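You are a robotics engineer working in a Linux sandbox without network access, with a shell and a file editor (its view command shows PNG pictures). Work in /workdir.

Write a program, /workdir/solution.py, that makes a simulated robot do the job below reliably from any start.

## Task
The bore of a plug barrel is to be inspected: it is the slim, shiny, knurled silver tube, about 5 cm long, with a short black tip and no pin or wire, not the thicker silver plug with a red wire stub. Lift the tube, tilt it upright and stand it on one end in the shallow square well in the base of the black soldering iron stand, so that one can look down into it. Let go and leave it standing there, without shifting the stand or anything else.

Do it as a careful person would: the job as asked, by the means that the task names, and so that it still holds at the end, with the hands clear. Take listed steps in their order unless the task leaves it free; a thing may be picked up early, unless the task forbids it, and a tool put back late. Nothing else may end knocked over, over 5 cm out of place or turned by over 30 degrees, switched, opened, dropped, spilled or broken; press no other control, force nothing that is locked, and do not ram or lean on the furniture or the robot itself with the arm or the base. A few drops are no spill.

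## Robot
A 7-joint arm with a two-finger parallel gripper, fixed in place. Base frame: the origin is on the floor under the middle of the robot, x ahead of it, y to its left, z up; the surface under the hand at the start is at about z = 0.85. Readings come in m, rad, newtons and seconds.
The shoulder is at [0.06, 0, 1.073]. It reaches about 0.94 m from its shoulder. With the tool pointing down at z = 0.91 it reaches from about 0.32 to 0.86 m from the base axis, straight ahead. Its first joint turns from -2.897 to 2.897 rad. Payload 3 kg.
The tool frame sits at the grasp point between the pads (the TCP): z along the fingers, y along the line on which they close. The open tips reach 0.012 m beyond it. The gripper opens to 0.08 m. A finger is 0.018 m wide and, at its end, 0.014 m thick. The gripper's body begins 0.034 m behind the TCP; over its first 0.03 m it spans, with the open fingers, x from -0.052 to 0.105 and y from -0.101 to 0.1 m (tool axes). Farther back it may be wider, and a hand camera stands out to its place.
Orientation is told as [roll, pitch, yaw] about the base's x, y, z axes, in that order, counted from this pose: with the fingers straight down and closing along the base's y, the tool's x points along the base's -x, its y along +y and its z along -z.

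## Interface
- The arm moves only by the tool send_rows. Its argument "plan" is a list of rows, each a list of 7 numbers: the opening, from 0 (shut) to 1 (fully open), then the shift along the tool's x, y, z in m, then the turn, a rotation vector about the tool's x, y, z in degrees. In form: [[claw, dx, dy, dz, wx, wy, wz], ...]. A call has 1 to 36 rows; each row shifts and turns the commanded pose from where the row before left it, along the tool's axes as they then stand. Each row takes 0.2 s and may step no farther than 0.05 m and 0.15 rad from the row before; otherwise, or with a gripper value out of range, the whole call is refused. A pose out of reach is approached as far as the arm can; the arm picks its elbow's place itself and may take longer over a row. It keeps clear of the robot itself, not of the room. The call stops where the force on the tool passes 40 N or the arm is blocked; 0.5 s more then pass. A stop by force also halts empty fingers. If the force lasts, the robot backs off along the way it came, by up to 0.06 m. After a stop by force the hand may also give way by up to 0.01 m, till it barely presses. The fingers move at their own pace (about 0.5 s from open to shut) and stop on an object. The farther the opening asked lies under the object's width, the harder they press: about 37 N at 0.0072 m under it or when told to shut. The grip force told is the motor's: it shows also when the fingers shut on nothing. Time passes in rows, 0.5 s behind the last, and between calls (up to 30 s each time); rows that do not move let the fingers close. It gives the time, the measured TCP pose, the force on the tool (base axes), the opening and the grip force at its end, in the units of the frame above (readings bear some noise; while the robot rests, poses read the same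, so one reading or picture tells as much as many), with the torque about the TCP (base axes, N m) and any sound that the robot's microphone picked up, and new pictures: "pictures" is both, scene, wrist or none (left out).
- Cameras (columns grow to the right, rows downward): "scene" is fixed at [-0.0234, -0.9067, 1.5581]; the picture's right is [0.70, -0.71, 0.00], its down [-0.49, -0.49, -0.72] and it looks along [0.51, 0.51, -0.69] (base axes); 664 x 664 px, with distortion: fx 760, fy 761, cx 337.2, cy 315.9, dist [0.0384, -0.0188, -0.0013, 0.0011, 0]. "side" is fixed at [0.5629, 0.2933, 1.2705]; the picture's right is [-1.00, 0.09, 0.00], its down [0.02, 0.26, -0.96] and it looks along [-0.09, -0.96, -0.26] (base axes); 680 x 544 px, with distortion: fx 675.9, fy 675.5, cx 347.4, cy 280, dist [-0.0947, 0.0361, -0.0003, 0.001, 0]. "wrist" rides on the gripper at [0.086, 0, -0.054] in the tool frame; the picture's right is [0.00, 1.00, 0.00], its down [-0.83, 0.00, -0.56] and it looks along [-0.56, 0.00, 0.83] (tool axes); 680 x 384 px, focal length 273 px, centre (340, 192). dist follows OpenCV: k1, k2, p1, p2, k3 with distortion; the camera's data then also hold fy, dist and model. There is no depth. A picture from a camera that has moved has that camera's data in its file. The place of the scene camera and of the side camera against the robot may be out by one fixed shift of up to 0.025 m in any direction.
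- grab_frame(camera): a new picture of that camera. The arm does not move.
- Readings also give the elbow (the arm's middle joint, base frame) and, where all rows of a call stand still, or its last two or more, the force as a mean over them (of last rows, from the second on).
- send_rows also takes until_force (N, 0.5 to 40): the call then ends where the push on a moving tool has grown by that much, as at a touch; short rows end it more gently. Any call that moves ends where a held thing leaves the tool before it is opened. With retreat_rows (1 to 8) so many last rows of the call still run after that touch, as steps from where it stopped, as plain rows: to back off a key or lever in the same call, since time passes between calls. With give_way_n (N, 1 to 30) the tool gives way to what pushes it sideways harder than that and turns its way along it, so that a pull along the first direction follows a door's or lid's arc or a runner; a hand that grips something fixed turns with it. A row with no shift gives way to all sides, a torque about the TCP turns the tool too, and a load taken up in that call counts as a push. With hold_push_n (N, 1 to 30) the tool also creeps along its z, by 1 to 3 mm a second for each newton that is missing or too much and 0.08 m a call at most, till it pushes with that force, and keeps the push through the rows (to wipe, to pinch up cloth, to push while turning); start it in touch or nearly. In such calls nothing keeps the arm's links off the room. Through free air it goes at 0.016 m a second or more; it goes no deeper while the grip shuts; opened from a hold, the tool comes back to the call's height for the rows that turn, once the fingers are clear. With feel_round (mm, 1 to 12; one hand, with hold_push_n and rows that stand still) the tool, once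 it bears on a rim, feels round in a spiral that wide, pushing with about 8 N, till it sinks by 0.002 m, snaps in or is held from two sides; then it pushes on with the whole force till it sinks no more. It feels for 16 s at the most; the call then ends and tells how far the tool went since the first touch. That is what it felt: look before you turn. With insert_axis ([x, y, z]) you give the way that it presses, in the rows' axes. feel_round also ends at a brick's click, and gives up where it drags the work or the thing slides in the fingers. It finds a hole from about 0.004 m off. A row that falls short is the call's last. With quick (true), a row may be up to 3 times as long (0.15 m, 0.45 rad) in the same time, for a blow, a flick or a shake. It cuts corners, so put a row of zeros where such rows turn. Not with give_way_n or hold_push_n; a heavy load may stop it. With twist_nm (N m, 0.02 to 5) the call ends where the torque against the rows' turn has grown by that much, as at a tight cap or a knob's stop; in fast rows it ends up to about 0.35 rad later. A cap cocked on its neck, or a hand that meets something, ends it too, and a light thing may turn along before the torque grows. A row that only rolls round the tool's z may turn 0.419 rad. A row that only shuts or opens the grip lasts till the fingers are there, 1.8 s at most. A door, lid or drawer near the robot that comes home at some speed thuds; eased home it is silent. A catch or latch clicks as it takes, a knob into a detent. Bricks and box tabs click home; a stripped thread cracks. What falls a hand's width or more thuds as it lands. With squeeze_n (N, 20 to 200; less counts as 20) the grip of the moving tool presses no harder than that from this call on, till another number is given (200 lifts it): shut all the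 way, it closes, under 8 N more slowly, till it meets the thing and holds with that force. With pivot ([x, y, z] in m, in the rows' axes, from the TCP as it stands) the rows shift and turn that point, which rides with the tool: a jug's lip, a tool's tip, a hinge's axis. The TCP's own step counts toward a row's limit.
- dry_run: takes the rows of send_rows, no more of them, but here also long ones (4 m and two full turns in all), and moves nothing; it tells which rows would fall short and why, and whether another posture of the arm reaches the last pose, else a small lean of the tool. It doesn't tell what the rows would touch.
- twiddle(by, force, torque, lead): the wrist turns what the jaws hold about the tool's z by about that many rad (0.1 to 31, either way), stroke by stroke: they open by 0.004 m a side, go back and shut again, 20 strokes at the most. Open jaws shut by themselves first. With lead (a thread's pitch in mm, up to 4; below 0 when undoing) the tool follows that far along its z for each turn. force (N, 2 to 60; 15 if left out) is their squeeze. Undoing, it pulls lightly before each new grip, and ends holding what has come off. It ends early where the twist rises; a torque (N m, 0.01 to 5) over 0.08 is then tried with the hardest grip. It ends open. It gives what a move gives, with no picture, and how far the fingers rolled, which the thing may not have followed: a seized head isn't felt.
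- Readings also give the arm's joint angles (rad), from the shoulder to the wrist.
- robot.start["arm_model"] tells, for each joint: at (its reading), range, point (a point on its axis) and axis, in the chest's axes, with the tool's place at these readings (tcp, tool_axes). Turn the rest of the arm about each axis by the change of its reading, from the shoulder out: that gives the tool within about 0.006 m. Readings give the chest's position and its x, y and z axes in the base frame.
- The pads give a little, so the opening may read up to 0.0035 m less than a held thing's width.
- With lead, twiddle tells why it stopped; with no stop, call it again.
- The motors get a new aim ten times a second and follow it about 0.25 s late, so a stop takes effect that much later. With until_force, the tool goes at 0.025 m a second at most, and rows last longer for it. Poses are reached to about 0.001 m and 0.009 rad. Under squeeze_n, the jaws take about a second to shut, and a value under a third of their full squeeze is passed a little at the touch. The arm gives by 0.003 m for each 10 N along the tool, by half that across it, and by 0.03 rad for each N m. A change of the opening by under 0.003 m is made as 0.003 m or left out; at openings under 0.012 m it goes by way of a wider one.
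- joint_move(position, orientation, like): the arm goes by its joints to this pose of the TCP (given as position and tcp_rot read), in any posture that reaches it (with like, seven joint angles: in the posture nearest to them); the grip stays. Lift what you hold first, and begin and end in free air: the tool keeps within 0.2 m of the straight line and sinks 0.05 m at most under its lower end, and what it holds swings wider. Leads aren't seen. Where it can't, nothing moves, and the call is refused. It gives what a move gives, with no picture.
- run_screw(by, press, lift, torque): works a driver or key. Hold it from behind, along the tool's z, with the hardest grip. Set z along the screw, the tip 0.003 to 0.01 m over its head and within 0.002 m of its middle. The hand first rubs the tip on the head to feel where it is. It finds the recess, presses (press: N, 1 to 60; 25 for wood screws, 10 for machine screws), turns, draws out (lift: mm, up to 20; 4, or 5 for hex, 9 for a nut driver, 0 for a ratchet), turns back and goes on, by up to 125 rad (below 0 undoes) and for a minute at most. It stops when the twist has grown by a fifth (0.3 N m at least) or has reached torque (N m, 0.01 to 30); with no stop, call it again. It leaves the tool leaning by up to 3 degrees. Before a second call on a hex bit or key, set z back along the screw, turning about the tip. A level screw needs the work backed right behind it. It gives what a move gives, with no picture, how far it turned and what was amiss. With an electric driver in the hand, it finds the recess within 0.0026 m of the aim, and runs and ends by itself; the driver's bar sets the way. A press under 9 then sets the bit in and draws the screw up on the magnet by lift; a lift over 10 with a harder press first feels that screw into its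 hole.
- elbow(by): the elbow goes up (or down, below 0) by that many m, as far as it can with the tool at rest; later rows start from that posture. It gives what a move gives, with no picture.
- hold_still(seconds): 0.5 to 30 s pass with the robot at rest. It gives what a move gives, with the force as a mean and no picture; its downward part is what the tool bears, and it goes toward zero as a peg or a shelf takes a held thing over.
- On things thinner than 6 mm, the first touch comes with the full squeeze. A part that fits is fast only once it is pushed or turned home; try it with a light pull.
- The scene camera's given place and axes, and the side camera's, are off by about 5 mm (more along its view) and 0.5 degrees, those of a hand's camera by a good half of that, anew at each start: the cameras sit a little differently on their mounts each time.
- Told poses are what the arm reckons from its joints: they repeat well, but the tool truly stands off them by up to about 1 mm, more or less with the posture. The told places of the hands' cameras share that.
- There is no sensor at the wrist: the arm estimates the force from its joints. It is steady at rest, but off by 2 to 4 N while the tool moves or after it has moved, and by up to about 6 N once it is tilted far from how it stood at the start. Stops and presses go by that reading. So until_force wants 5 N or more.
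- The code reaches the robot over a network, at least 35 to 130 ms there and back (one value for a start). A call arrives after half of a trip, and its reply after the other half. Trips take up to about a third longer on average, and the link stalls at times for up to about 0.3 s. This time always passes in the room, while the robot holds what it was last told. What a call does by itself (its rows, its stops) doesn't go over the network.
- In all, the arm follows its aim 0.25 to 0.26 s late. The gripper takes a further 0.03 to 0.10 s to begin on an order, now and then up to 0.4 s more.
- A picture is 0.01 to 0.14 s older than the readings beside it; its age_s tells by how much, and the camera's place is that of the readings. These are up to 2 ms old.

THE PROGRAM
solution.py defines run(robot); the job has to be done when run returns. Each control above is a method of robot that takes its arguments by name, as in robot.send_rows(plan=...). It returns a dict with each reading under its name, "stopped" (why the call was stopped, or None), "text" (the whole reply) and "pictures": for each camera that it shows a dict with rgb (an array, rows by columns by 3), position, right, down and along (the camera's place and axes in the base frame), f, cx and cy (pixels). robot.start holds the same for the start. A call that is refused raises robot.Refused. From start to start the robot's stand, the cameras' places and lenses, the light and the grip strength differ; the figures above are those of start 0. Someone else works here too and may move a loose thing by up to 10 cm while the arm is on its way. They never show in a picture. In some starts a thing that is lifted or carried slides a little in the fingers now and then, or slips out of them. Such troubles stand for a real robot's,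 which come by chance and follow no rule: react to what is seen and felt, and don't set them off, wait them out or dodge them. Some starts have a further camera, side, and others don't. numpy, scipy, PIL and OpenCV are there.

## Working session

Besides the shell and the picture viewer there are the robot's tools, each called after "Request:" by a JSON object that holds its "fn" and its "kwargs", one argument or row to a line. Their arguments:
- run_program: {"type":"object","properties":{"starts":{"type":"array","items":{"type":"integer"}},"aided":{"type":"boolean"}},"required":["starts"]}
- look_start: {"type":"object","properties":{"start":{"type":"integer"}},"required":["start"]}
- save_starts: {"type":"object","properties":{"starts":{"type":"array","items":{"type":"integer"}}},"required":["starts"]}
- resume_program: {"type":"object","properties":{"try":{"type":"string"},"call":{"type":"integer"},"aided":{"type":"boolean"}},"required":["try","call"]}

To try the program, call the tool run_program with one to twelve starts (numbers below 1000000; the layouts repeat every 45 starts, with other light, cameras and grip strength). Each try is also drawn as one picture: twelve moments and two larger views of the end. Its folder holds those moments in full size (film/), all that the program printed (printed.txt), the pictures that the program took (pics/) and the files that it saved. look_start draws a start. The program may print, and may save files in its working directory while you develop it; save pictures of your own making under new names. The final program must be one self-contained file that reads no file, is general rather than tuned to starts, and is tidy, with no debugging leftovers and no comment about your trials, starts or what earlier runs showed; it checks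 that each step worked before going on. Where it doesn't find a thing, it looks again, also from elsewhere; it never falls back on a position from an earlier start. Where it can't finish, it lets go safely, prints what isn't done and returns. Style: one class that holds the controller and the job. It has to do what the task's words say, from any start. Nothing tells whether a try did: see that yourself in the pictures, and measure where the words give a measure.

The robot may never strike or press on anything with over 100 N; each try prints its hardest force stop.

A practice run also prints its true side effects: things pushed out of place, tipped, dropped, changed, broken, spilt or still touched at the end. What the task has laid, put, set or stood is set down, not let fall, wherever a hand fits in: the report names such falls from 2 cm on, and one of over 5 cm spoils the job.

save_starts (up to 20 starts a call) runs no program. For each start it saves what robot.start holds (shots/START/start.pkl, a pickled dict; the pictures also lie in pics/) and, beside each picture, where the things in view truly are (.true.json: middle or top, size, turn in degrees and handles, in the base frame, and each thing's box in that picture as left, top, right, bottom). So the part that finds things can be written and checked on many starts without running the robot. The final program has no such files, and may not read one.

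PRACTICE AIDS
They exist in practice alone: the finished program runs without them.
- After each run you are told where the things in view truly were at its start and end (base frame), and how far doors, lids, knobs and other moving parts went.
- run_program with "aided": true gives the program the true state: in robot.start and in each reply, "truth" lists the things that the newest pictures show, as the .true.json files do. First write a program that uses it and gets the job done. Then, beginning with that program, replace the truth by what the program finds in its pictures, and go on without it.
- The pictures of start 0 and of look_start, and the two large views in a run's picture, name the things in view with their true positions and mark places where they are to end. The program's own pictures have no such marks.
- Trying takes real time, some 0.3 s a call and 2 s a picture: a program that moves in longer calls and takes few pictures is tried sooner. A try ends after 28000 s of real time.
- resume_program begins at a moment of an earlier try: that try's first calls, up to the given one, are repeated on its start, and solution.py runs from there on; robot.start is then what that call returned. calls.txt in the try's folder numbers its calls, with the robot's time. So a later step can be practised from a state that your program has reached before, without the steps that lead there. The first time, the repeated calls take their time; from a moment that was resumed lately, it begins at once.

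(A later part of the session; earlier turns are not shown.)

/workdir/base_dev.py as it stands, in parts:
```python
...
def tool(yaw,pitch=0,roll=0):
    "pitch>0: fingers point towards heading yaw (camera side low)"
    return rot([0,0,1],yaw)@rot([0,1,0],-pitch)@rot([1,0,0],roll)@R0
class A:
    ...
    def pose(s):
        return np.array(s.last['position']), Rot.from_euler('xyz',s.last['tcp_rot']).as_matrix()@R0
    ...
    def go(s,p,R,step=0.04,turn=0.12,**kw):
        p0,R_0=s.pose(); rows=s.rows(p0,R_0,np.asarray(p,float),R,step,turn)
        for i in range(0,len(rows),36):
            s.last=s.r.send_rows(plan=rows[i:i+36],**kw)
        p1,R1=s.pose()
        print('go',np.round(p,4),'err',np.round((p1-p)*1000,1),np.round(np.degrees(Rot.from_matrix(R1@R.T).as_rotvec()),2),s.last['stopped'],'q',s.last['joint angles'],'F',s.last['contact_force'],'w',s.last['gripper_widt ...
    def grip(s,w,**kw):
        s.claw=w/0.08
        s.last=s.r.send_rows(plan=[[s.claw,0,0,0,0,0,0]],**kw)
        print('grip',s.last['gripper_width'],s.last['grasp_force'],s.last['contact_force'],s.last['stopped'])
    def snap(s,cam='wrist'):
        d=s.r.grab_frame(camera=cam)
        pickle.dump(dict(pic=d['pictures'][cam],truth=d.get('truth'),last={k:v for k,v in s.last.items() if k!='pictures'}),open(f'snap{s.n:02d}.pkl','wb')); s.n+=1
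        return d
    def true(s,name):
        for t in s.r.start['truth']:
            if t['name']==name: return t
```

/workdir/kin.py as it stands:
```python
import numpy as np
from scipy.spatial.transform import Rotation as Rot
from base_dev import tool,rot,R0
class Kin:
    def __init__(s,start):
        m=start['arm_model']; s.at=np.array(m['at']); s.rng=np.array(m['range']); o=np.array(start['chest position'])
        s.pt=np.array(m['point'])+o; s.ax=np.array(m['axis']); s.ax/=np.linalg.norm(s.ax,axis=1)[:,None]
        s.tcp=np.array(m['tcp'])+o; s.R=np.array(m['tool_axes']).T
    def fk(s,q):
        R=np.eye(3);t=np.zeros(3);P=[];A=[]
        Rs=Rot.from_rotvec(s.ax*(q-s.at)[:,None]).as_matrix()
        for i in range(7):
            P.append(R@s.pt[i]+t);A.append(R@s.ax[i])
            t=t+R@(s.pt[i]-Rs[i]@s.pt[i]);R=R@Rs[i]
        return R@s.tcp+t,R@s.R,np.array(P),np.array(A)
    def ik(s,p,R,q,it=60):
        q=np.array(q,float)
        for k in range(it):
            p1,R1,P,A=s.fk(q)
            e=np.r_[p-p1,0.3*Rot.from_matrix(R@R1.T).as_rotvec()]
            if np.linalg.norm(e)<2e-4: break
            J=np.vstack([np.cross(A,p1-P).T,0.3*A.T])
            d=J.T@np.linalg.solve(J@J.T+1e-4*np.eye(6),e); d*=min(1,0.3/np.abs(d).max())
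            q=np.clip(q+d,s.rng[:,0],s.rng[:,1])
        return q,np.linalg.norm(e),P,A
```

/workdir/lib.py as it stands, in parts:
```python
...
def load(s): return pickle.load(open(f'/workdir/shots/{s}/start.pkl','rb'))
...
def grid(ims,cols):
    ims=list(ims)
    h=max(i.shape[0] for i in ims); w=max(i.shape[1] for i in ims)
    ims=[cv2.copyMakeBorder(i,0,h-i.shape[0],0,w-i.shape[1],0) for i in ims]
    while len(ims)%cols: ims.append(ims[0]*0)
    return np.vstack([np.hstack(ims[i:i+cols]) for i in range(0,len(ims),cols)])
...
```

View /workdir/v/m1.png

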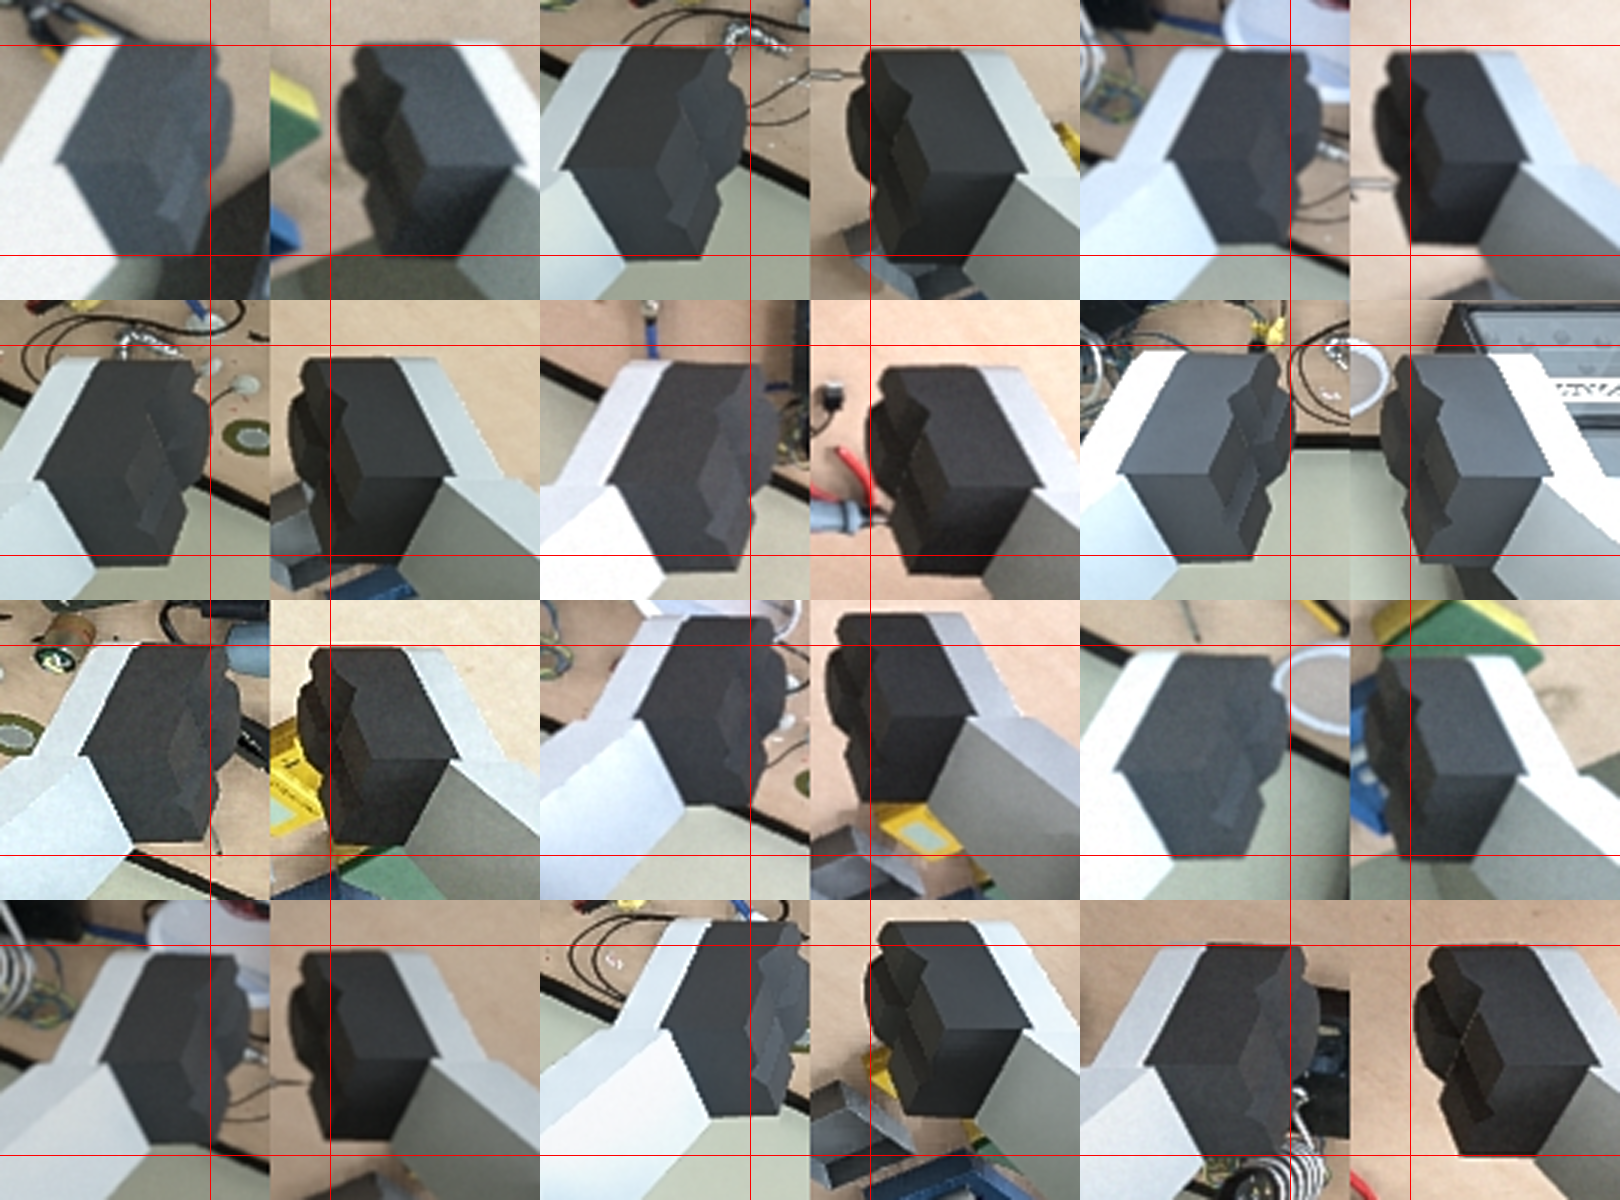

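```bash
cd /workdir; python3 - <<'E'
from lib import *
from kin import *
np.set_printoptions(precision=2,suppress=True,linewidth=150)
K=Kin(load(0)); rs=np.random.RandomState(0)
def sols(p,R):
    out=[]
    for k in range(40):
        q0=np.array([np.arctan2(p[1],p[0]-0.06)+rs.uniform(-.5,.5),0.6,rs.uniform(-1,1),1.5,rs.uniform(-2.5,2.5),rs.uniform(-0.4,1.5),rs.uniform(-3.5,2)])
        q,e,P,A=K.ik(np.array(p),R,q0,60)
        if e<1e-3: out.append((q,P,A))
    return out
for W in ([0.349,-0.738,0.905],[0.419,-0.667,0.905]):
  for name,R in [(f'up h{h} t{t}',tool(h+180,-t)) for h in (0,-13,-30) for t in (60,)]+[(f'down h{h} t45',tool(h,45)) for h in (-13,-30)]:
    S=sols(W,R); print(W,name,len(S))
    S.sort(key=lambda x:x[0][2])
    for q,P,A in S[::max(1,len(S)//5)]: print('    ',q,'j6',P[5],A[5],'elb',P[3][2].round(2))
E
```

```text
[0.349, -0.738, 0.905] up h0 t60 17
     [-0.95  1.11 -0.75  1.19  1.78  1.47  1.09] j6 [ 0.19 -0.66  1.04] [ 0.44 -0.46  0.77] elb 1.16
     [-1.17  0.99 -0.34  1.19  1.46  1.29  1.09] j6 [ 0.19 -0.66  1.04] [ 0.44 -0.47  0.77] elb 1.18
     [-1.29  0.97 -0.14  1.19  1.31  1.2   1.1 ] j6 [ 0.19 -0.66  1.04] [ 0.45 -0.45  0.77] elb 1.19
     [-1.39  0.96  0.03  1.2   1.18  1.13  1.12] j6 [ 0.19 -0.66  1.04] [ 0.45 -0.44  0.78] elb 1.19
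     [-1.62  1.    0.39  1.22  0.89  0.99  1.19] j6 [ 0.19 -0.66  1.04] [ 0.46 -0.37  0.8 ] elb 1.18
     [-1.85  1.12  0.78  1.25  0.48  0.86  1.34] j6 [ 0.18 -0.65  1.03] [ 0.49 -0.23  0.84] elb 1.16
[0.349, -0.738, 0.905] up h-13 t60 19
     [-0.96  0.94 -0.56  1.39  1.74  1.17  1.09] j6 [ 0.21 -0.63  1.04] [ 0.33 -0.55  0.77] elb 1.2
     [-1.2   0.86 -0.19  1.39  1.5   0.99  1.08] j6 [ 0.21 -0.63  1.04] [ 0.32 -0.56  0.76] elb 1.22
     [-1.41  0.86  0.11  1.39  1.3   0.86  1.1 ] j6 [ 0.21 -0.63  1.04] [ 0.33 -0.54  0.77] elb 1.22
     [-1.59  0.89  0.36  1.41  1.12  0.75  1.14] j6 [ 0.21 -0.62  1.04] [ 0.35 -0.51  0.79] elb 1.21
     [-1.64  0.9   0.44  1.41  1.05  0.72  1.16] j6 [ 0.21 -0.62  1.04] [ 0.36 -0.49  0.8 ] elb 1.21
     [-1.84  1.01  0.74  1.44  0.73  0.58  1.29] j6 [ 0.21 -0.62  1.03] [ 0.41 -0.38  0.83] elb 1.19
     [-1.97  1.12  0.93  1.47  0.42  0.5   1.45] j6 [ 0.2  -0.61  1.02] [ 0.46 -0.23  0.86] elb 1.17
[0.349, -0.738, 0.905] up h-30 t60 28
     [-0.95  0.83 -0.42  1.52  1.86  0.81  1.08] j6 [ 0.25 -0.59  1.04] [ 0.15 -0.63  0.76] elb 1.23
     [-1.24  0.78 -0.02  1.51  1.67  0.63  1.04] j6 [ 0.25 -0.59  1.05] [ 0.12 -0.65  0.75] elb 1.24
     [-1.56  0.83  0.41  1.51  1.42  0.44  1.05] j6 [ 0.25 -0.59  1.05] [ 0.13 -0.65  0.75] elb 1.23
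     [-1.83  0.96  0.79  1.55  1.04  0.23  1.18] j6 [ 0.25 -0.59  1.04] [ 0.21 -0.56  0.8 ] elb 1.21
     [-2.19  1.56  1.28  1.54 -1.1   0.26 -3.65] j6 [ 0.18 -0.59  0.94] [0.65 0.64 0.42] elb 1.05
     [-2.2   1.59  1.3   1.54 -1.14  0.28 -3.63] j6 [ 0.18 -0.59  0.94] [0.64 0.65 0.41] elb 1.05
[0.349, -0.738, 0.905] down h-13 t45 28
     [-1.14  0.85 -0.23  1.35  1.2   0.9  -1.81] j6 [ 0.24 -0.63  1.07] [ 0.62 -0.39  0.69] elb 1.22
     [-1.32  0.84  0.03  1.37  1.01  0.79 -1.76] j6 [ 0.24 -0.62  1.06] [ 0.63 -0.34  0.69] elb 1.22
     [-1.62  0.89  0.46  1.4   0.62  0.64 -1.61] j6 [ 0.23 -0.62  1.05] [ 0.68 -0.19  0.71] elb 1.22
     [-1.97  1.14  0.97  1.43 -0.18  0.56 -1.18] j6 [ 0.2  -0.62  1.03] [0.72 0.23 0.65] elb 1.16
     [-2.05  1.29  1.13  1.41 -0.5   0.61 -1.  ] j6 [ 0.19 -0.63  1.02] [0.7  0.39 0.6 ] elb 1.13
     [-2.12  1.51  1.36  1.38 -0.91  0.75 -0.83] j6 [ 0.18 -0.63  1.01] [0.66 0.54 0.52] elb 1.07
[0.349, -0.738, 0.905] down h-30 t45 30
     [-0.78  0.89 -0.64  1.47  1.6   0.81 -1.72] j6 [ 0.27 -0.59  1.06] [ 0.53 -0.48  0.7 ] elb 1.22
     [-1.53  0.81  0.4   1.53  0.79  0.36 -1.49] j6 [ 0.26 -0.59  1.05] [ 0.65 -0.29  0.7 ] elb 1.23
     [-1.66  0.86  0.56  1.56  0.56  0.3  -1.36] j6 [ 0.25 -0.58  1.04] [ 0.7  -0.17  0.69] elb 1.23
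     [-1.91  1.02  0.84  1.58 -0.14  0.25 -0.9 ] j6 [ 0.22 -0.59  1.01] [0.79 0.26 0.56] elb 1.19
     [-1.99  1.11  0.94  1.56 -0.46  0.28 -0.69] j6 [ 0.21 -0.59  1.  ] [0.78 0.44 0.45] elb 1.17
[0.419, -0.667, 0.905] up h0 t60 20
     [-0.76  0.92 -0.68  1.5   1.75  1.33  1.01] j6 [ 0.26 -0.59  1.05] [ 0.42 -0.53  0.73] elb 1.21
     [-1.09  0.8  -0.2   1.49  1.46  1.09  1.  ] j6 [ 0.26 -0.59  1.05] [ 0.42 -0.54  0.73] elb 1.24
     [-1.31  0.79  0.09  1.5   1.28  0.96  1.02] j6 [ 0.26 -0.59  1.05] [ 0.43 -0.52  0.74] elb 1.24
     [-1.66  0.87  0.57  1.53  0.93  0.75  1.13] j6 [ 0.26 -0.59  1.04] [ 0.45 -0.43  0.78] elb 1.22
     [-1.81  0.96  0.78  1.55  0.7   0.66  1.23] j6 [ 0.25 -0.58  1.03] [ 0.47 -0.33  0.82] elb 1.21
[0.419, -0.667, 0.905] up h-13 t60 18
     [-0.78  0.79 -0.53  1.63  1.81  1.04  1.01] j6 [ 0.28 -0.56  1.05] [ 0.29 -0.61  0.73] elb 1.24
     [-1.07  0.72 -0.16  1.62  1.62  0.86  0.99] j6 [ 0.28 -0.56  1.05] [ 0.28 -0.63  0.72] elb 1.26
     [-1.19  0.72  0.    1.62  1.54  0.79  0.98] j6 [ 0.28 -0.56  1.05] [ 0.28 -0.63  0.72] elb 1.26
     [-1.26  0.72  0.09  1.62  1.5   0.75  0.99] j6 [ 0.28 -0.56  1.05] [ 0.28 -0.63  0.72] elb 1.26
     [-1.37  0.73  0.24  1.62  1.42  0.69  0.99] j6 [ 0.28 -0.56  1.05] [ 0.29 -0.63  0.73] elb 1.25
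     [-1.52  0.76  0.43  1.63  1.3   0.6   1.02] j6 [ 0.28 -0.56  1.05] [ 0.3  -0.61  0.74] elb 1.25
[0.419, -0.667, 0.905] up h-30 t60 34
     [-0.94  0.68 -0.21  1.69  1.94  0.62  0.94] j6 [ 0.32 -0.53  1.05] [ 0.05 -0.71  0.7 ] elb 1.27
     [-1.31  0.69  0.25  1.67  1.8   0.42  0.85] j6 [ 0.32 -0.53  1.06] [-0.   -0.76  0.65] elb 1.26
     [-1.66  0.82  0.71  1.65  1.6   0.2   0.8 ] j6 [ 0.32 -0.54  1.06] [-0.04 -0.78  0.62] elb 1.24
     [-1.78  1.22  0.87  1.14 -2.86 -0.37 -1.37] j6 [ 0.23 -0.66  1.02] [-0.53  0.07 -0.85] elb 1.13
     [-2.    1.2   0.96  1.76 -0.8  -0.12 -3.55] j6 [ 0.25 -0.53  0.94] [0.63 0.69 0.35] elb 1.14
     [-1.98  1.14  1.1   1.83  0.33 -0.15  1.68] j6 [ 0.3 -0.5  1. ] [ 0.49 -0.15  0.86] elb 1.17
[0.419, -0.667, 0.905] down h-13 t45 25
     [-0.83  0.75 -0.41  1.58  1.41  0.83 -1.87] j6 [ 0.31 -0.56  1.07] [ 0.59 -0.44  0.67] elb 1.25
     [-1.21  0.7   0.08  1.6   1.11  0.63 -1.8 ] j6 [ 0.31 -0.55  1.07] [ 0.62 -0.38  0.69] elb 1.26
     [-1.53  0.76  0.48  1.64  0.77  0.47 -1.65] j6 [ 0.3  -0.55  1.06] [ 0.67 -0.24  0.7 ] elb 1.25
     [-1.83  0.92  0.84  1.69  0.18  0.35 -1.3 ] j6 [ 0.28 -0.55  1.03] [0.72 0.11 0.68] elb 1.22
     [-2.09  1.33  1.21  1.63 -0.84  0.5  -0.67] j6 [ 0.24 -0.57  1.  ] [0.6  0.67 0.44] elb 1.12
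[0.419, -0.667, 0.905] down h-30 t45 30
     [-0.36  0.96 -0.97  1.67  1.87  0.89 -1.7 ] j6 [ 0.34 -0.52  1.06] [ 0.54 -0.47  0.7 ] elb 1.22
     [-0.96  0.68 -0.14  1.66  1.41  0.45 -1.74] j6 [ 0.34 -0.52  1.06] [ 0.52 -0.49  0.7 ] elb 1.27
     [-1.37  0.7   0.36  1.69  1.05  0.24 -1.61] j6 [ 0.34 -0.52  1.05] [ 0.59 -0.39  0.71] elb 1.26
     [-1.68  0.82  0.71  1.78  0.4   0.08 -1.18] j6 [ 0.31 -0.51  1.03] [0.76 0.   0.65] elb 1.24
     [-1.96  1.07  0.94  1.72 -0.84  0.16 -0.25] j6 [ 0.25 -0.55  0.99] [0.63 0.75 0.17] elb 1.18
```

```bash
cd /workdir; cat base_dev.py > solution.py; grep -v "^from base_dev" kin.py >> solution.py; cat >> solution.py <<'E'
def run(robot):
    a=A(robot); K=Kin(robot.start); Z=np.array([0,0,1.])
    def hd(y): return np.array([np.cos(np.radians(y)),np.sin(np.radians(y)),0])
    def tb(tag):
        d=a.snap()
        for t in d['truth']:
            if t['name']=='knurled plug barrel':
                p,R=a.pose(); print(tag,a.n-1,t,'in hand',np.round(1000*R.T@(np.array(t['centre'])-p),1)); return t
        print(tag,'not seen')
    b=a.true('knurled plug barrel'); w=a.true('iron stand sponge well')
    B=np.array(b['centre']); W=np.array(w['top']); by=b['yaw']-94; wy=w['yaw']-180
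    a.go(B*[1,1,0]+[0,0,1.0]-0.05*hd(by),tool(by)); tb('high')
    a.grip(0.021)
    a.go(B*[1,1,0]+[0,0,0.91]-0.017*hd(by),tool(by)); b2=tb('hover')
    if np.linalg.norm(np.array(b2['centre'])-B)>0.002:
        print('MOVED'); a.snap('scene'); return
    G=B*[1,1,0]+[0,0,0.865]-0.017*hd(by)
    a.go(G,tool(by),step=0.005,until_force=6); tb('down')
    a.grip(0.0); tb('shut')
    a.go(G+0.06*Z,tool(by),step=0.015); tb('lifted')
    az=np.degrees(np.arctan2(W[1],W[0]-0.06))
    S=np.array([0.06,0,0.865])+0.50*hd(az+3); sy=az-75
    a.go(S+0.06*Z,tool(sy)); tb('carried')
    a.go(S+0.01*Z,tool(sy)); a.go(S-0.008*Z,tool(sy),step=0.002,until_force=5); tb('laid')
    a.grip(0.026); tb('open')
    a.go(S+0.04*Z,tool(sy)); tb('up')
    G=S+[0,0,0.0015]-0.003*hd(sy)
    a.go(G+0.04*Z,tool(sy,28)); tb('tilted')
    a.go(G,tool(sy,28),step=0.005,until_force=6); tb('down')
    a.grip(0); tb('shut')
    a.go(G+0.08*Z,tool(sy,28),step=0.02); tb('lifted')
    a.go(G+0.08*Z,tool(sy,-62)); tb('upright')
    R=tool(wy+180,-62)
    a.go(W+0.08*Z-0.1*hd(wy),R); tb('front')
    a.go(W+0.08*Z,R); tb('over'); a.snap('scene')
    a.go(W+0.055*Z,R); tb('over')
    a.go(W+0.03*Z,R,step=0.002,until_force=5); tb('touch'); a.snap('scene')
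    a.grip(0.035); tb('open')
    p,_=a.pose()
    a.go(p-0.05*R[:,2],R,step=0.01); tb('back')
    a.go(p-0.12*R[:,2]+0.04*Z,R); tb('back'); a.snap('scene')
E
```

```text
(no output)
```

Request:
{"fn": "run_program", "kwargs": {
  "starts": [0],
  "aided": true
}}

```text
start 0: the program ran to its end; ended at 41 s after 47 calls; force stops 0; side effects: none; picture: runs/006_start0/film.png
truly, at the start (base frame, m): knurled plug barrel middle [0.644, -0.522, 0.857], turned 86.0 degrees; iron stand sponge well top [0.349, -0.738, 0.861], turned 167.0 degrees; pliers arm middle [0.577, -0.31, 0.854], turned to -0.0 degrees (shut 0.0, open 30.0); usb plug middle [0.459, -0.359, 0.854], turned 7.0 degrees; long-nose pliers middle [0.605, -0.316, 0.854], turned -135.0 degrees; usb lead middle [0.533, -0.377, 0.853]; battery tester middle [0.735, -0.056, 0.861], turned -135.0 degrees; sprung tester contact middle [0.739, -0.024, 0.868], slid to -0.0 (shut 0.0, open 0.003); soldering iron middle [0.598, -0.336, 0.871], turned 92.0 degrees; small clear bag middle [0.495, -0.419, 0.85], its own corners [[0.506, -0.363, 0.85], [0.44, -0.433, 0.85], [0.485, -0.475, 0.85], [0.551, -0.406, 0.85]], 100% lying open; mini usb plug middle [0.419, -0.437, 0.854], turned -61.0 degrees
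truly, at the end (base frame, m): knurled plug barrel middle [0.358, -0.74, 0.885], turned -11.0 degrees; iron stand sponge well top [0.349, -0.738, 0.861], turned 167.0 degrees; soldering iron cord middle [0.31, -0.68, 0.856]; soldering iron stand middle [0.39, -0.748, 0.906], turned 167.0 degrees; new brass piezo disc middle [0.089, -0.626, 0.85], turned -135.0 degrees; clear plastic tub middle [0.419, -0.602, 0.879], turned -135.0 degrees; jack plug of the blue cable middle [0.337, -0.882, 0.857], turned -157.0 degrees; taped red lead middle [0.419, -0.601, 0.862], turned -135.0 degrees; string of hot glue middle [0.445, -0.66, 0.851], turned -135.0 degrees; blue microphone cable middle [0.466, -0.77, 0.854]; brass tip cleaner middle [0.011, -0.732, 0.859], turned -135.0 degrees; tip cleaner tray middle [0.011, -0.732, 0.854], turned -135.0 degrees; small jack plug middle [0.371, -0.489, 0.855], turned -141.0 degrees; taped splice middle [0.503, -0.674, 0.853], turned -135.0 degrees; test amplifier middle [0.096, -0.944, 0.873], turned -135.0 degrees; twin lead middle [0.483, -0.595, 0.852]
truly, parts that move: pliers arm turns from 0 (shut) to 30 (open) degrees: -0 at the start, -0 to -0 on the way, -0 at the end; sprung tester contact slides from 0 (shut) to 3 (open) mm: -0 at the start, -0 to -0 on the way, -0 at the end; recorder play key slides from 0 (shut) to 1 (open) mm: -0 at the start, -0 to -0 on the way, -0 at the end; recorder stop key slides from 0 (shut) to 1 (open) mm: -0 at the start, -0 to -0 on the way, -0 at the end; recorder erase key slides from 0 (shut) to 1 (open) mm: -0 at the start, -0 to -0 on the way, -0 at the end; recorder mark key slides from 0 (shut) to 1 (open) mm: -0 at the start, -0 to -0 on the way, -0 at the end; recorder gain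 plus key slides from 0 (shut) to 1 (open) mm: -0 at the start, -0 to -0 on the way, -0 at the end; recorder record key slides from 0 (shut) to 1 (open) mm: -0 at the start, -0 to -0 on the way, -0 at the end
15.7  -0.2  17.7]
go [ 0.2516 -0.7155  0.941 ] err [ 1.4  0.6 -0.7] [0.08 0.11 0.4 ] None q [-0.955, 0.826, -0.719, 1.588, 1.74, 1.365, 0.997] F [0.9, -0.9, 0.2] w 0.0122 t 32.3
front 14 {'name': 'knurled plug barrel', 'centre': [0.261, -0.717, 0.918], 'size': [0.014, 0.014, 0.048], 'yaw': -12.0, 'tilt': 179, 'foot_top_z': [0.894, 0.943]} in hand [-15.8   0.3  17.8]
go [ 0.349 -0.738  0.941] err [-0.4 -0.4 -0.6] [-0.05  0.02 -0.2 ] None q [-0.888, 0.92, -0.674, 1.414, 1.808, 1.241, 1.115] F [0.8, -2.8, 1.1] w 0.0122 t 33.6
over 15 {'name': 'knurled plug barrel', 'centre': [0.357, -0.741, 0.919], 'size': [0.014, 0.014, 0.048], 'yaw': -13.0, 'tilt': 179, 'foot_top_z': [0.895, 0.943]} in hand [-14.8   0.6  17.8]
go [ 0.349 -0.738  0.916] err [ 0.3 -0.2  0.6] [-0.08 -0.09 -0.08] None q [-0.904, 0.955, -0.651, 1.401, 1.827, 1.232, 1.087] F [0.9, -2.3, 1.0] w 0.0122 t 34.5
over 17 {'name': 'knurled plug barrel', 'centre': [0.358, -0.741, 0.895], 'size': [0.014, 0.014, 0.048], 'yaw': -13.0, 'tilt': 179, 'foot_top_z': [0.87, 0.919]} in hand [-14.8   0.7  18.2]
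go [ 0.349 -0.738  0.891] err [ 0.2  0.1 15.8] [ 0.    0.01 -0.1 ] stopped in row 6: the force on the tool changed by as much as was asked; the commanded pose now lies on the row's line, as far along as the tool got q [-0.909, 0.967, -0.642, 1.4, 1.834, 1.229, 1.075] F [-0.3, -2.0, 2.0] w 0.0122 t 36.4
touch 18 {'name': 'knurled plug barrel', 'centre': [0.358, -0.74, 0.885], 'size': [0.014, 0.014, 0.048], 'yaw': -13.0, 'tilt': 179, 'foot_top_z': [0.861, 0.909]} in hand [-15.    0.1  18.2]
grip 0.0352 0.1 [0.0, -2.1, 1.7] None
open 20 {'name': 'knurled plug barrel', 'centre': [0.358, -0.74, 0.885], 'size': [0.014, 0.014, 0.048], 'yaw': -11.0, 'tilt': 180, 'foot_top_z': [0.861, 0.909]} in hand [-15.    0.1  18.1]
go [ 0.3063 -0.728   0.9303] err [-0.1  0.1 -0.4] [-0.02 -0.11  0.25] None q [-0.93, 0.881, -0.67, 1.497, 1.78, 1.29, 1.044] F [1.0, -2.3, 0.7] w 0.0352 t 39.1
back 21 {'name': 'knurled plug barrel', 'centre': [0.358, -0.74, 0.885], 'size': [0.014, 0.014, 0.048], 'yaw': -11.0, 'tilt': 180, 'foot_top_z': [0.861, 0.909]} in hand [-14.8   0.4  68. ]
go [ 0.2461 -0.7141  1.0031] err [ 0.4 -0.5  0.6] [0.17 0.26 0.1 ] None q [-0.925, 0.726, -0.77, 1.602, 1.672, 1.379, 1.079] F [1.7, -2.2, 1.6] w 0.0352 t 40.5
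back 22 {'name': 'knurled plug barrel', 'centre': [0.358, -0.74, 0.885], 'size': [0.014, 0.014, 0.048], 'yaw': -11.0, 'tilt': 180, 'foot_top_z': [0.861, 0.909]} in hand [-5.03e+01  1.00e-01  1.57e+02]
```

```bash
cd /workdir; sed "s/'name': 'knurled plug barrel', //; s/'size': \[0.014, 0.014, 0.048\], //; s/the force on the tool changed.*tool got//" runs/006_start0/printed.txt | cut -c1-200 | head -36; python3 - <<'E'
from lib import *
P='runs/006_start0/'
S=[pickle.load(open(f,'rb')) for f in sorted(glob.glob(P+'snap*.pkl'))]
def cr(i):
    im=S[i]['pic']['rgb'][:,:,::-1]
    im=cv2.resize(im[144:384,190:490],None,fx=1.6,fy=1.6,interpolation=cv2.INTER_CUBIC); cv2.putText(im,str(i),(5,25),0,0.9,(0,0,255),2); return im
cv2.imwrite('v/m1.png',grid([cr(i) for i in (1,2,3,4,5,7,8,9,11,13,14,15,18,20,21,22)],4))
cv2.imwrite('v/m2.png',grid([S[i]['pic']['rgb'][:,:,::-1] for i in (16,19,23)],3))
E
```

```text
go [ 0.5945 -0.515   1.    ] err [-0.1  0.6 -0.5] [ 0.13  0.1  -0.08] None q [-0.574, 0.714, -0.284, 1.229, 0.195, 1.229, -0.717] F [1.3, 0.5, -0.7] w 0.08 t 3.0
high 0 {'centre': [0.644, -0.522, 0.857], 'yaw': 86.0, 'tilt': 90, 'foot_top_z': [0.85, 0.864]} in hand [-50.5  -0.8 142.4]
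grip 0.0214 0.0 [0.6, 0.5, -0.6] None
go [ 0.6272 -0.5196  0.91  ] err [ 0.2 -0.4 -0.5] [ 0.02  0.11 -0.08] None q [-0.588, 0.916, -0.251, 1.103, 0.216, 1.147, -0.691] F [1.4, -0.2, -0.4] w 0.0214 t 5.5
hover 1 {'centre': [0.644, -0.522, 0.857], 'yaw': 86.0, 'tilt': 90, 'foot_top_z': [0.85, 0.864]} in hand [-16.8   0.4  52.5]
go [ 0.6272 -0.5196  0.865 ] err [ 0.1 -0.3  1.1] [ 0.02  0.11 -0.08] None q [-0.593, 0.972, -0.239, 1.117, 0.223, 1.077, -0.695] F [1.5, -0.5, 0.0] w 0.0214 t 7.9
down 2 {'centre': [0.644, -0.522, 0.857], 'yaw': 106.0, 'tilt': 90, 'foot_top_z': [0.85, 0.864]} in hand [-16.8   0.3   9.1]
grip 0.0126 36.8 [1.4, -0.2, 0.2] None
shut 3 {'centre': [0.644, -0.523, 0.857], 'yaw': -177.0, 'tilt': 91, 'foot_top_z': [0.85, 0.864]} in hand [-17.   -0.9   9.3]
go [ 0.6272 -0.5196  0.925 ] err [ 0.  0. -1.] [ 0.    0.   -0.19] None q [-0.59, 0.897, -0.248, 1.101, 0.209, 1.166, -0.688] F [0.5, -0.1, -1.0] w 0.0126 t 10.4
lifted 4 {'centre': [0.644, -0.523, 0.915], 'yaw': -172.0, 'tilt': 91, 'foot_top_z': [0.908, 0.922]} in hand [-17.1  -1.    9. ]
go [ 0.2664 -0.4554  0.925 ] err [0.5 0.5 1.2] [0.13 0.02 0.2 ] None q [-0.251, 0.127, -0.888, 2.382, 0.159, 0.686, 1.244] F [0.8, -0.1, 0.0] w 0.0126 t 15.0
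carried 5 {'centre': [0.252, -0.466, 0.918], 'yaw': 41.0, 'tilt': 91, 'foot_top_z': [0.91, 0.925]} in hand [-18.6   0.    8.2]
go [ 0.2664 -0.4554  0.875 ] err [-0.3 -0.8  0.4] [-0.02 -0.16  0.09] None q [-0.332, 0.283, -0.785, 2.386, 0.37, 0.585, 1.094] F [-0.4, 0.0, 0.7] w 0.0126 t 16.0
go [ 0.2664 -0.4554  0.857 ] err [-0.2 -0.5  8.7] [ 0.07 -0.09 -0.37] stopped in row 7:  q [-0.349, 0.309, -0.763, 2.384, 0.407, 0.569, 1.079] F [0.2, 1.0, 0.8] w 0.0126 t 18.0
laid 6 {'centre': [0.251, -0.467, 0.857], 'yaw': 43.0, 'tilt': 90, 'foot_top_z': [0.85, 0.864]} in hand [-18.8   0.    8.7]
grip 0.0255 0.2 [0.3, 0.7, 0.1] None
open 7 {'centre': [0.251, -0.467, 0.857], 'yaw': 34.0, 'tilt': 90, 'foot_top_z': [0.85, 0.864]} in hand [-18.8   0.    8.7]
go [ 0.2664 -0.4554  0.905 ] err [-0.3  0.7 -0.2] [-0.28  0.29  0.15] None q [-0.264, 0.194, -0.866, 2.395, 0.241, 0.632, 1.19] F [1.1, 0.5, -1.5] w 0.0255 t 19.9
up 8 {'centre': [0.251, -0.467, 0.857], 'yaw': 34.0, 'tilt': 90, 'foot_top_z': [0.85, 0.864]} in hand [-19.1   0.8  47.9]
go [ 0.2689 -0.4536  0.9065] err [ 0.5 -0.5  0.1] [-0.01 -0.41 -0.24] None q [0.134, 0.328, -1.164, 2.426, -0.344, 0.571, 1.798] F [1.0, 1.8, -0.6] w 0.0255 t 21.5
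tilted 9 {'centre': [0.251, -0.467, 0.857], 'yaw': 34.0, 'tilt': 90, 'foot_top_z': [0.85, 0.864]} in hand [ 3.1 -0.7 54.4]
go [ 0.2689 -0.4536  0.8665] err [ 0.5 -0.1 -0.4] [0.09 0.3  0.07] None q [0.016, 0.443, -1.026, 2.428, -0.255, 0.475, 1.768] F [2.1, 2.2, 0.8] w 0.0255 t 23.9
down 10 {'centre': [0.251, -0.467, 0.857], 'yaw': 34.0, 'tilt': 90, 'foot_top_z': [0.85, 0.864]} in hand [-15.7  -0.2  18.7]
grip 0.0122 37.0 [2.1, 2.1, 0.7] None
shut 11 {'centre': [0.251, -0.467, 0.857], 'yaw': 79.0, 'tilt': 90, 'foot_top_z': [0.85, 0.864]} in hand [-15.7  -0.1  18.6]
go [ 0.2689 -0.4536  0.9465] err [0.  0.2 1.1] [0.15 0.13 0.21] None q [0.309, 0.185, -1.342, 2.405, -0.482, 0.709, 1.848] F [1.0, 1.3, 0.5] w 0.0122 t 26.6
lifted 12 {'centre': [0.251, -0.467, 0.939], 'yaw': 65.0, 'tilt': 91, 'foot_top_z': [0.931, 0.946]} in hand [-15.8   0.3  18.2]
go [ 0.2689 -0.4536  0.9465] err [-0.6 -0.3 -0.4] [-0.28 -0.34 -0.32] None q [-0.724, 0.501, -0.812, 2.033, 1.107, 1.747, 0.478] F [0.1, -1.9, 0.4] w 0.0122 t 30.0
upright 13 {'centre': [0.275, -0.449, 0.924], 'yaw': 36.0, 'tilt': 179, 'foot_top_z': [0.9, 0.948]} in hand [-15.7  -0.2  17.7]
go [ 0.2516 -0.7155  0.941 ] err [ 1.4  0.6 -0.7] [0.08 0.11 0.4 ] None q [-0.955, 0.826, -0.719, 1.588, 1.74, 1.365, 0.997] F [0.9, -0.9, 0.2] w 0.0122 t 32.3
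front 14 {'centre': [0.261, -0.717, 0.918], 'yaw': -12.0, 'tilt': 179, 'foot_top_z': [0.894, 0.943]} in hand [-15.8   0.3  17.8]
go [ 0.349 -0.738  0.941] err [-0.4 -0.4 -0.6] [-0.05  0.02 -0.2 ] None q [-0.888, 0.92, -0.674, 1.414, 1.808, 1.241, 1.115] F [0.8, -2.8, 1.1] w 0.0122 t 33.6
over 15 {'centre': [0.357, -0.741, 0.919], 'yaw': -13.0, 'tilt': 179, 'foot_top_z': [0.895, 0.943]} in hand [-14.8   0.6  17.8]
go [ 0.349 -0.738  0.916] err [ 0.3 -0.2  0.6] [-0.08 -0.09 -0.08] None q [-0.904, 0.955, -0.651, 1.401, 1.827, 1.232, 1.087] F [0.9, -2.3, 1.0] w 0.0122 t 34.5
over 17 {'centre': [0.358, -0.741, 0.895], 'yaw': -13.0, 'tilt': 179, 'foot_top_z': [0.87, 0.919]} in hand [-14.8   0.7  18.2]
```

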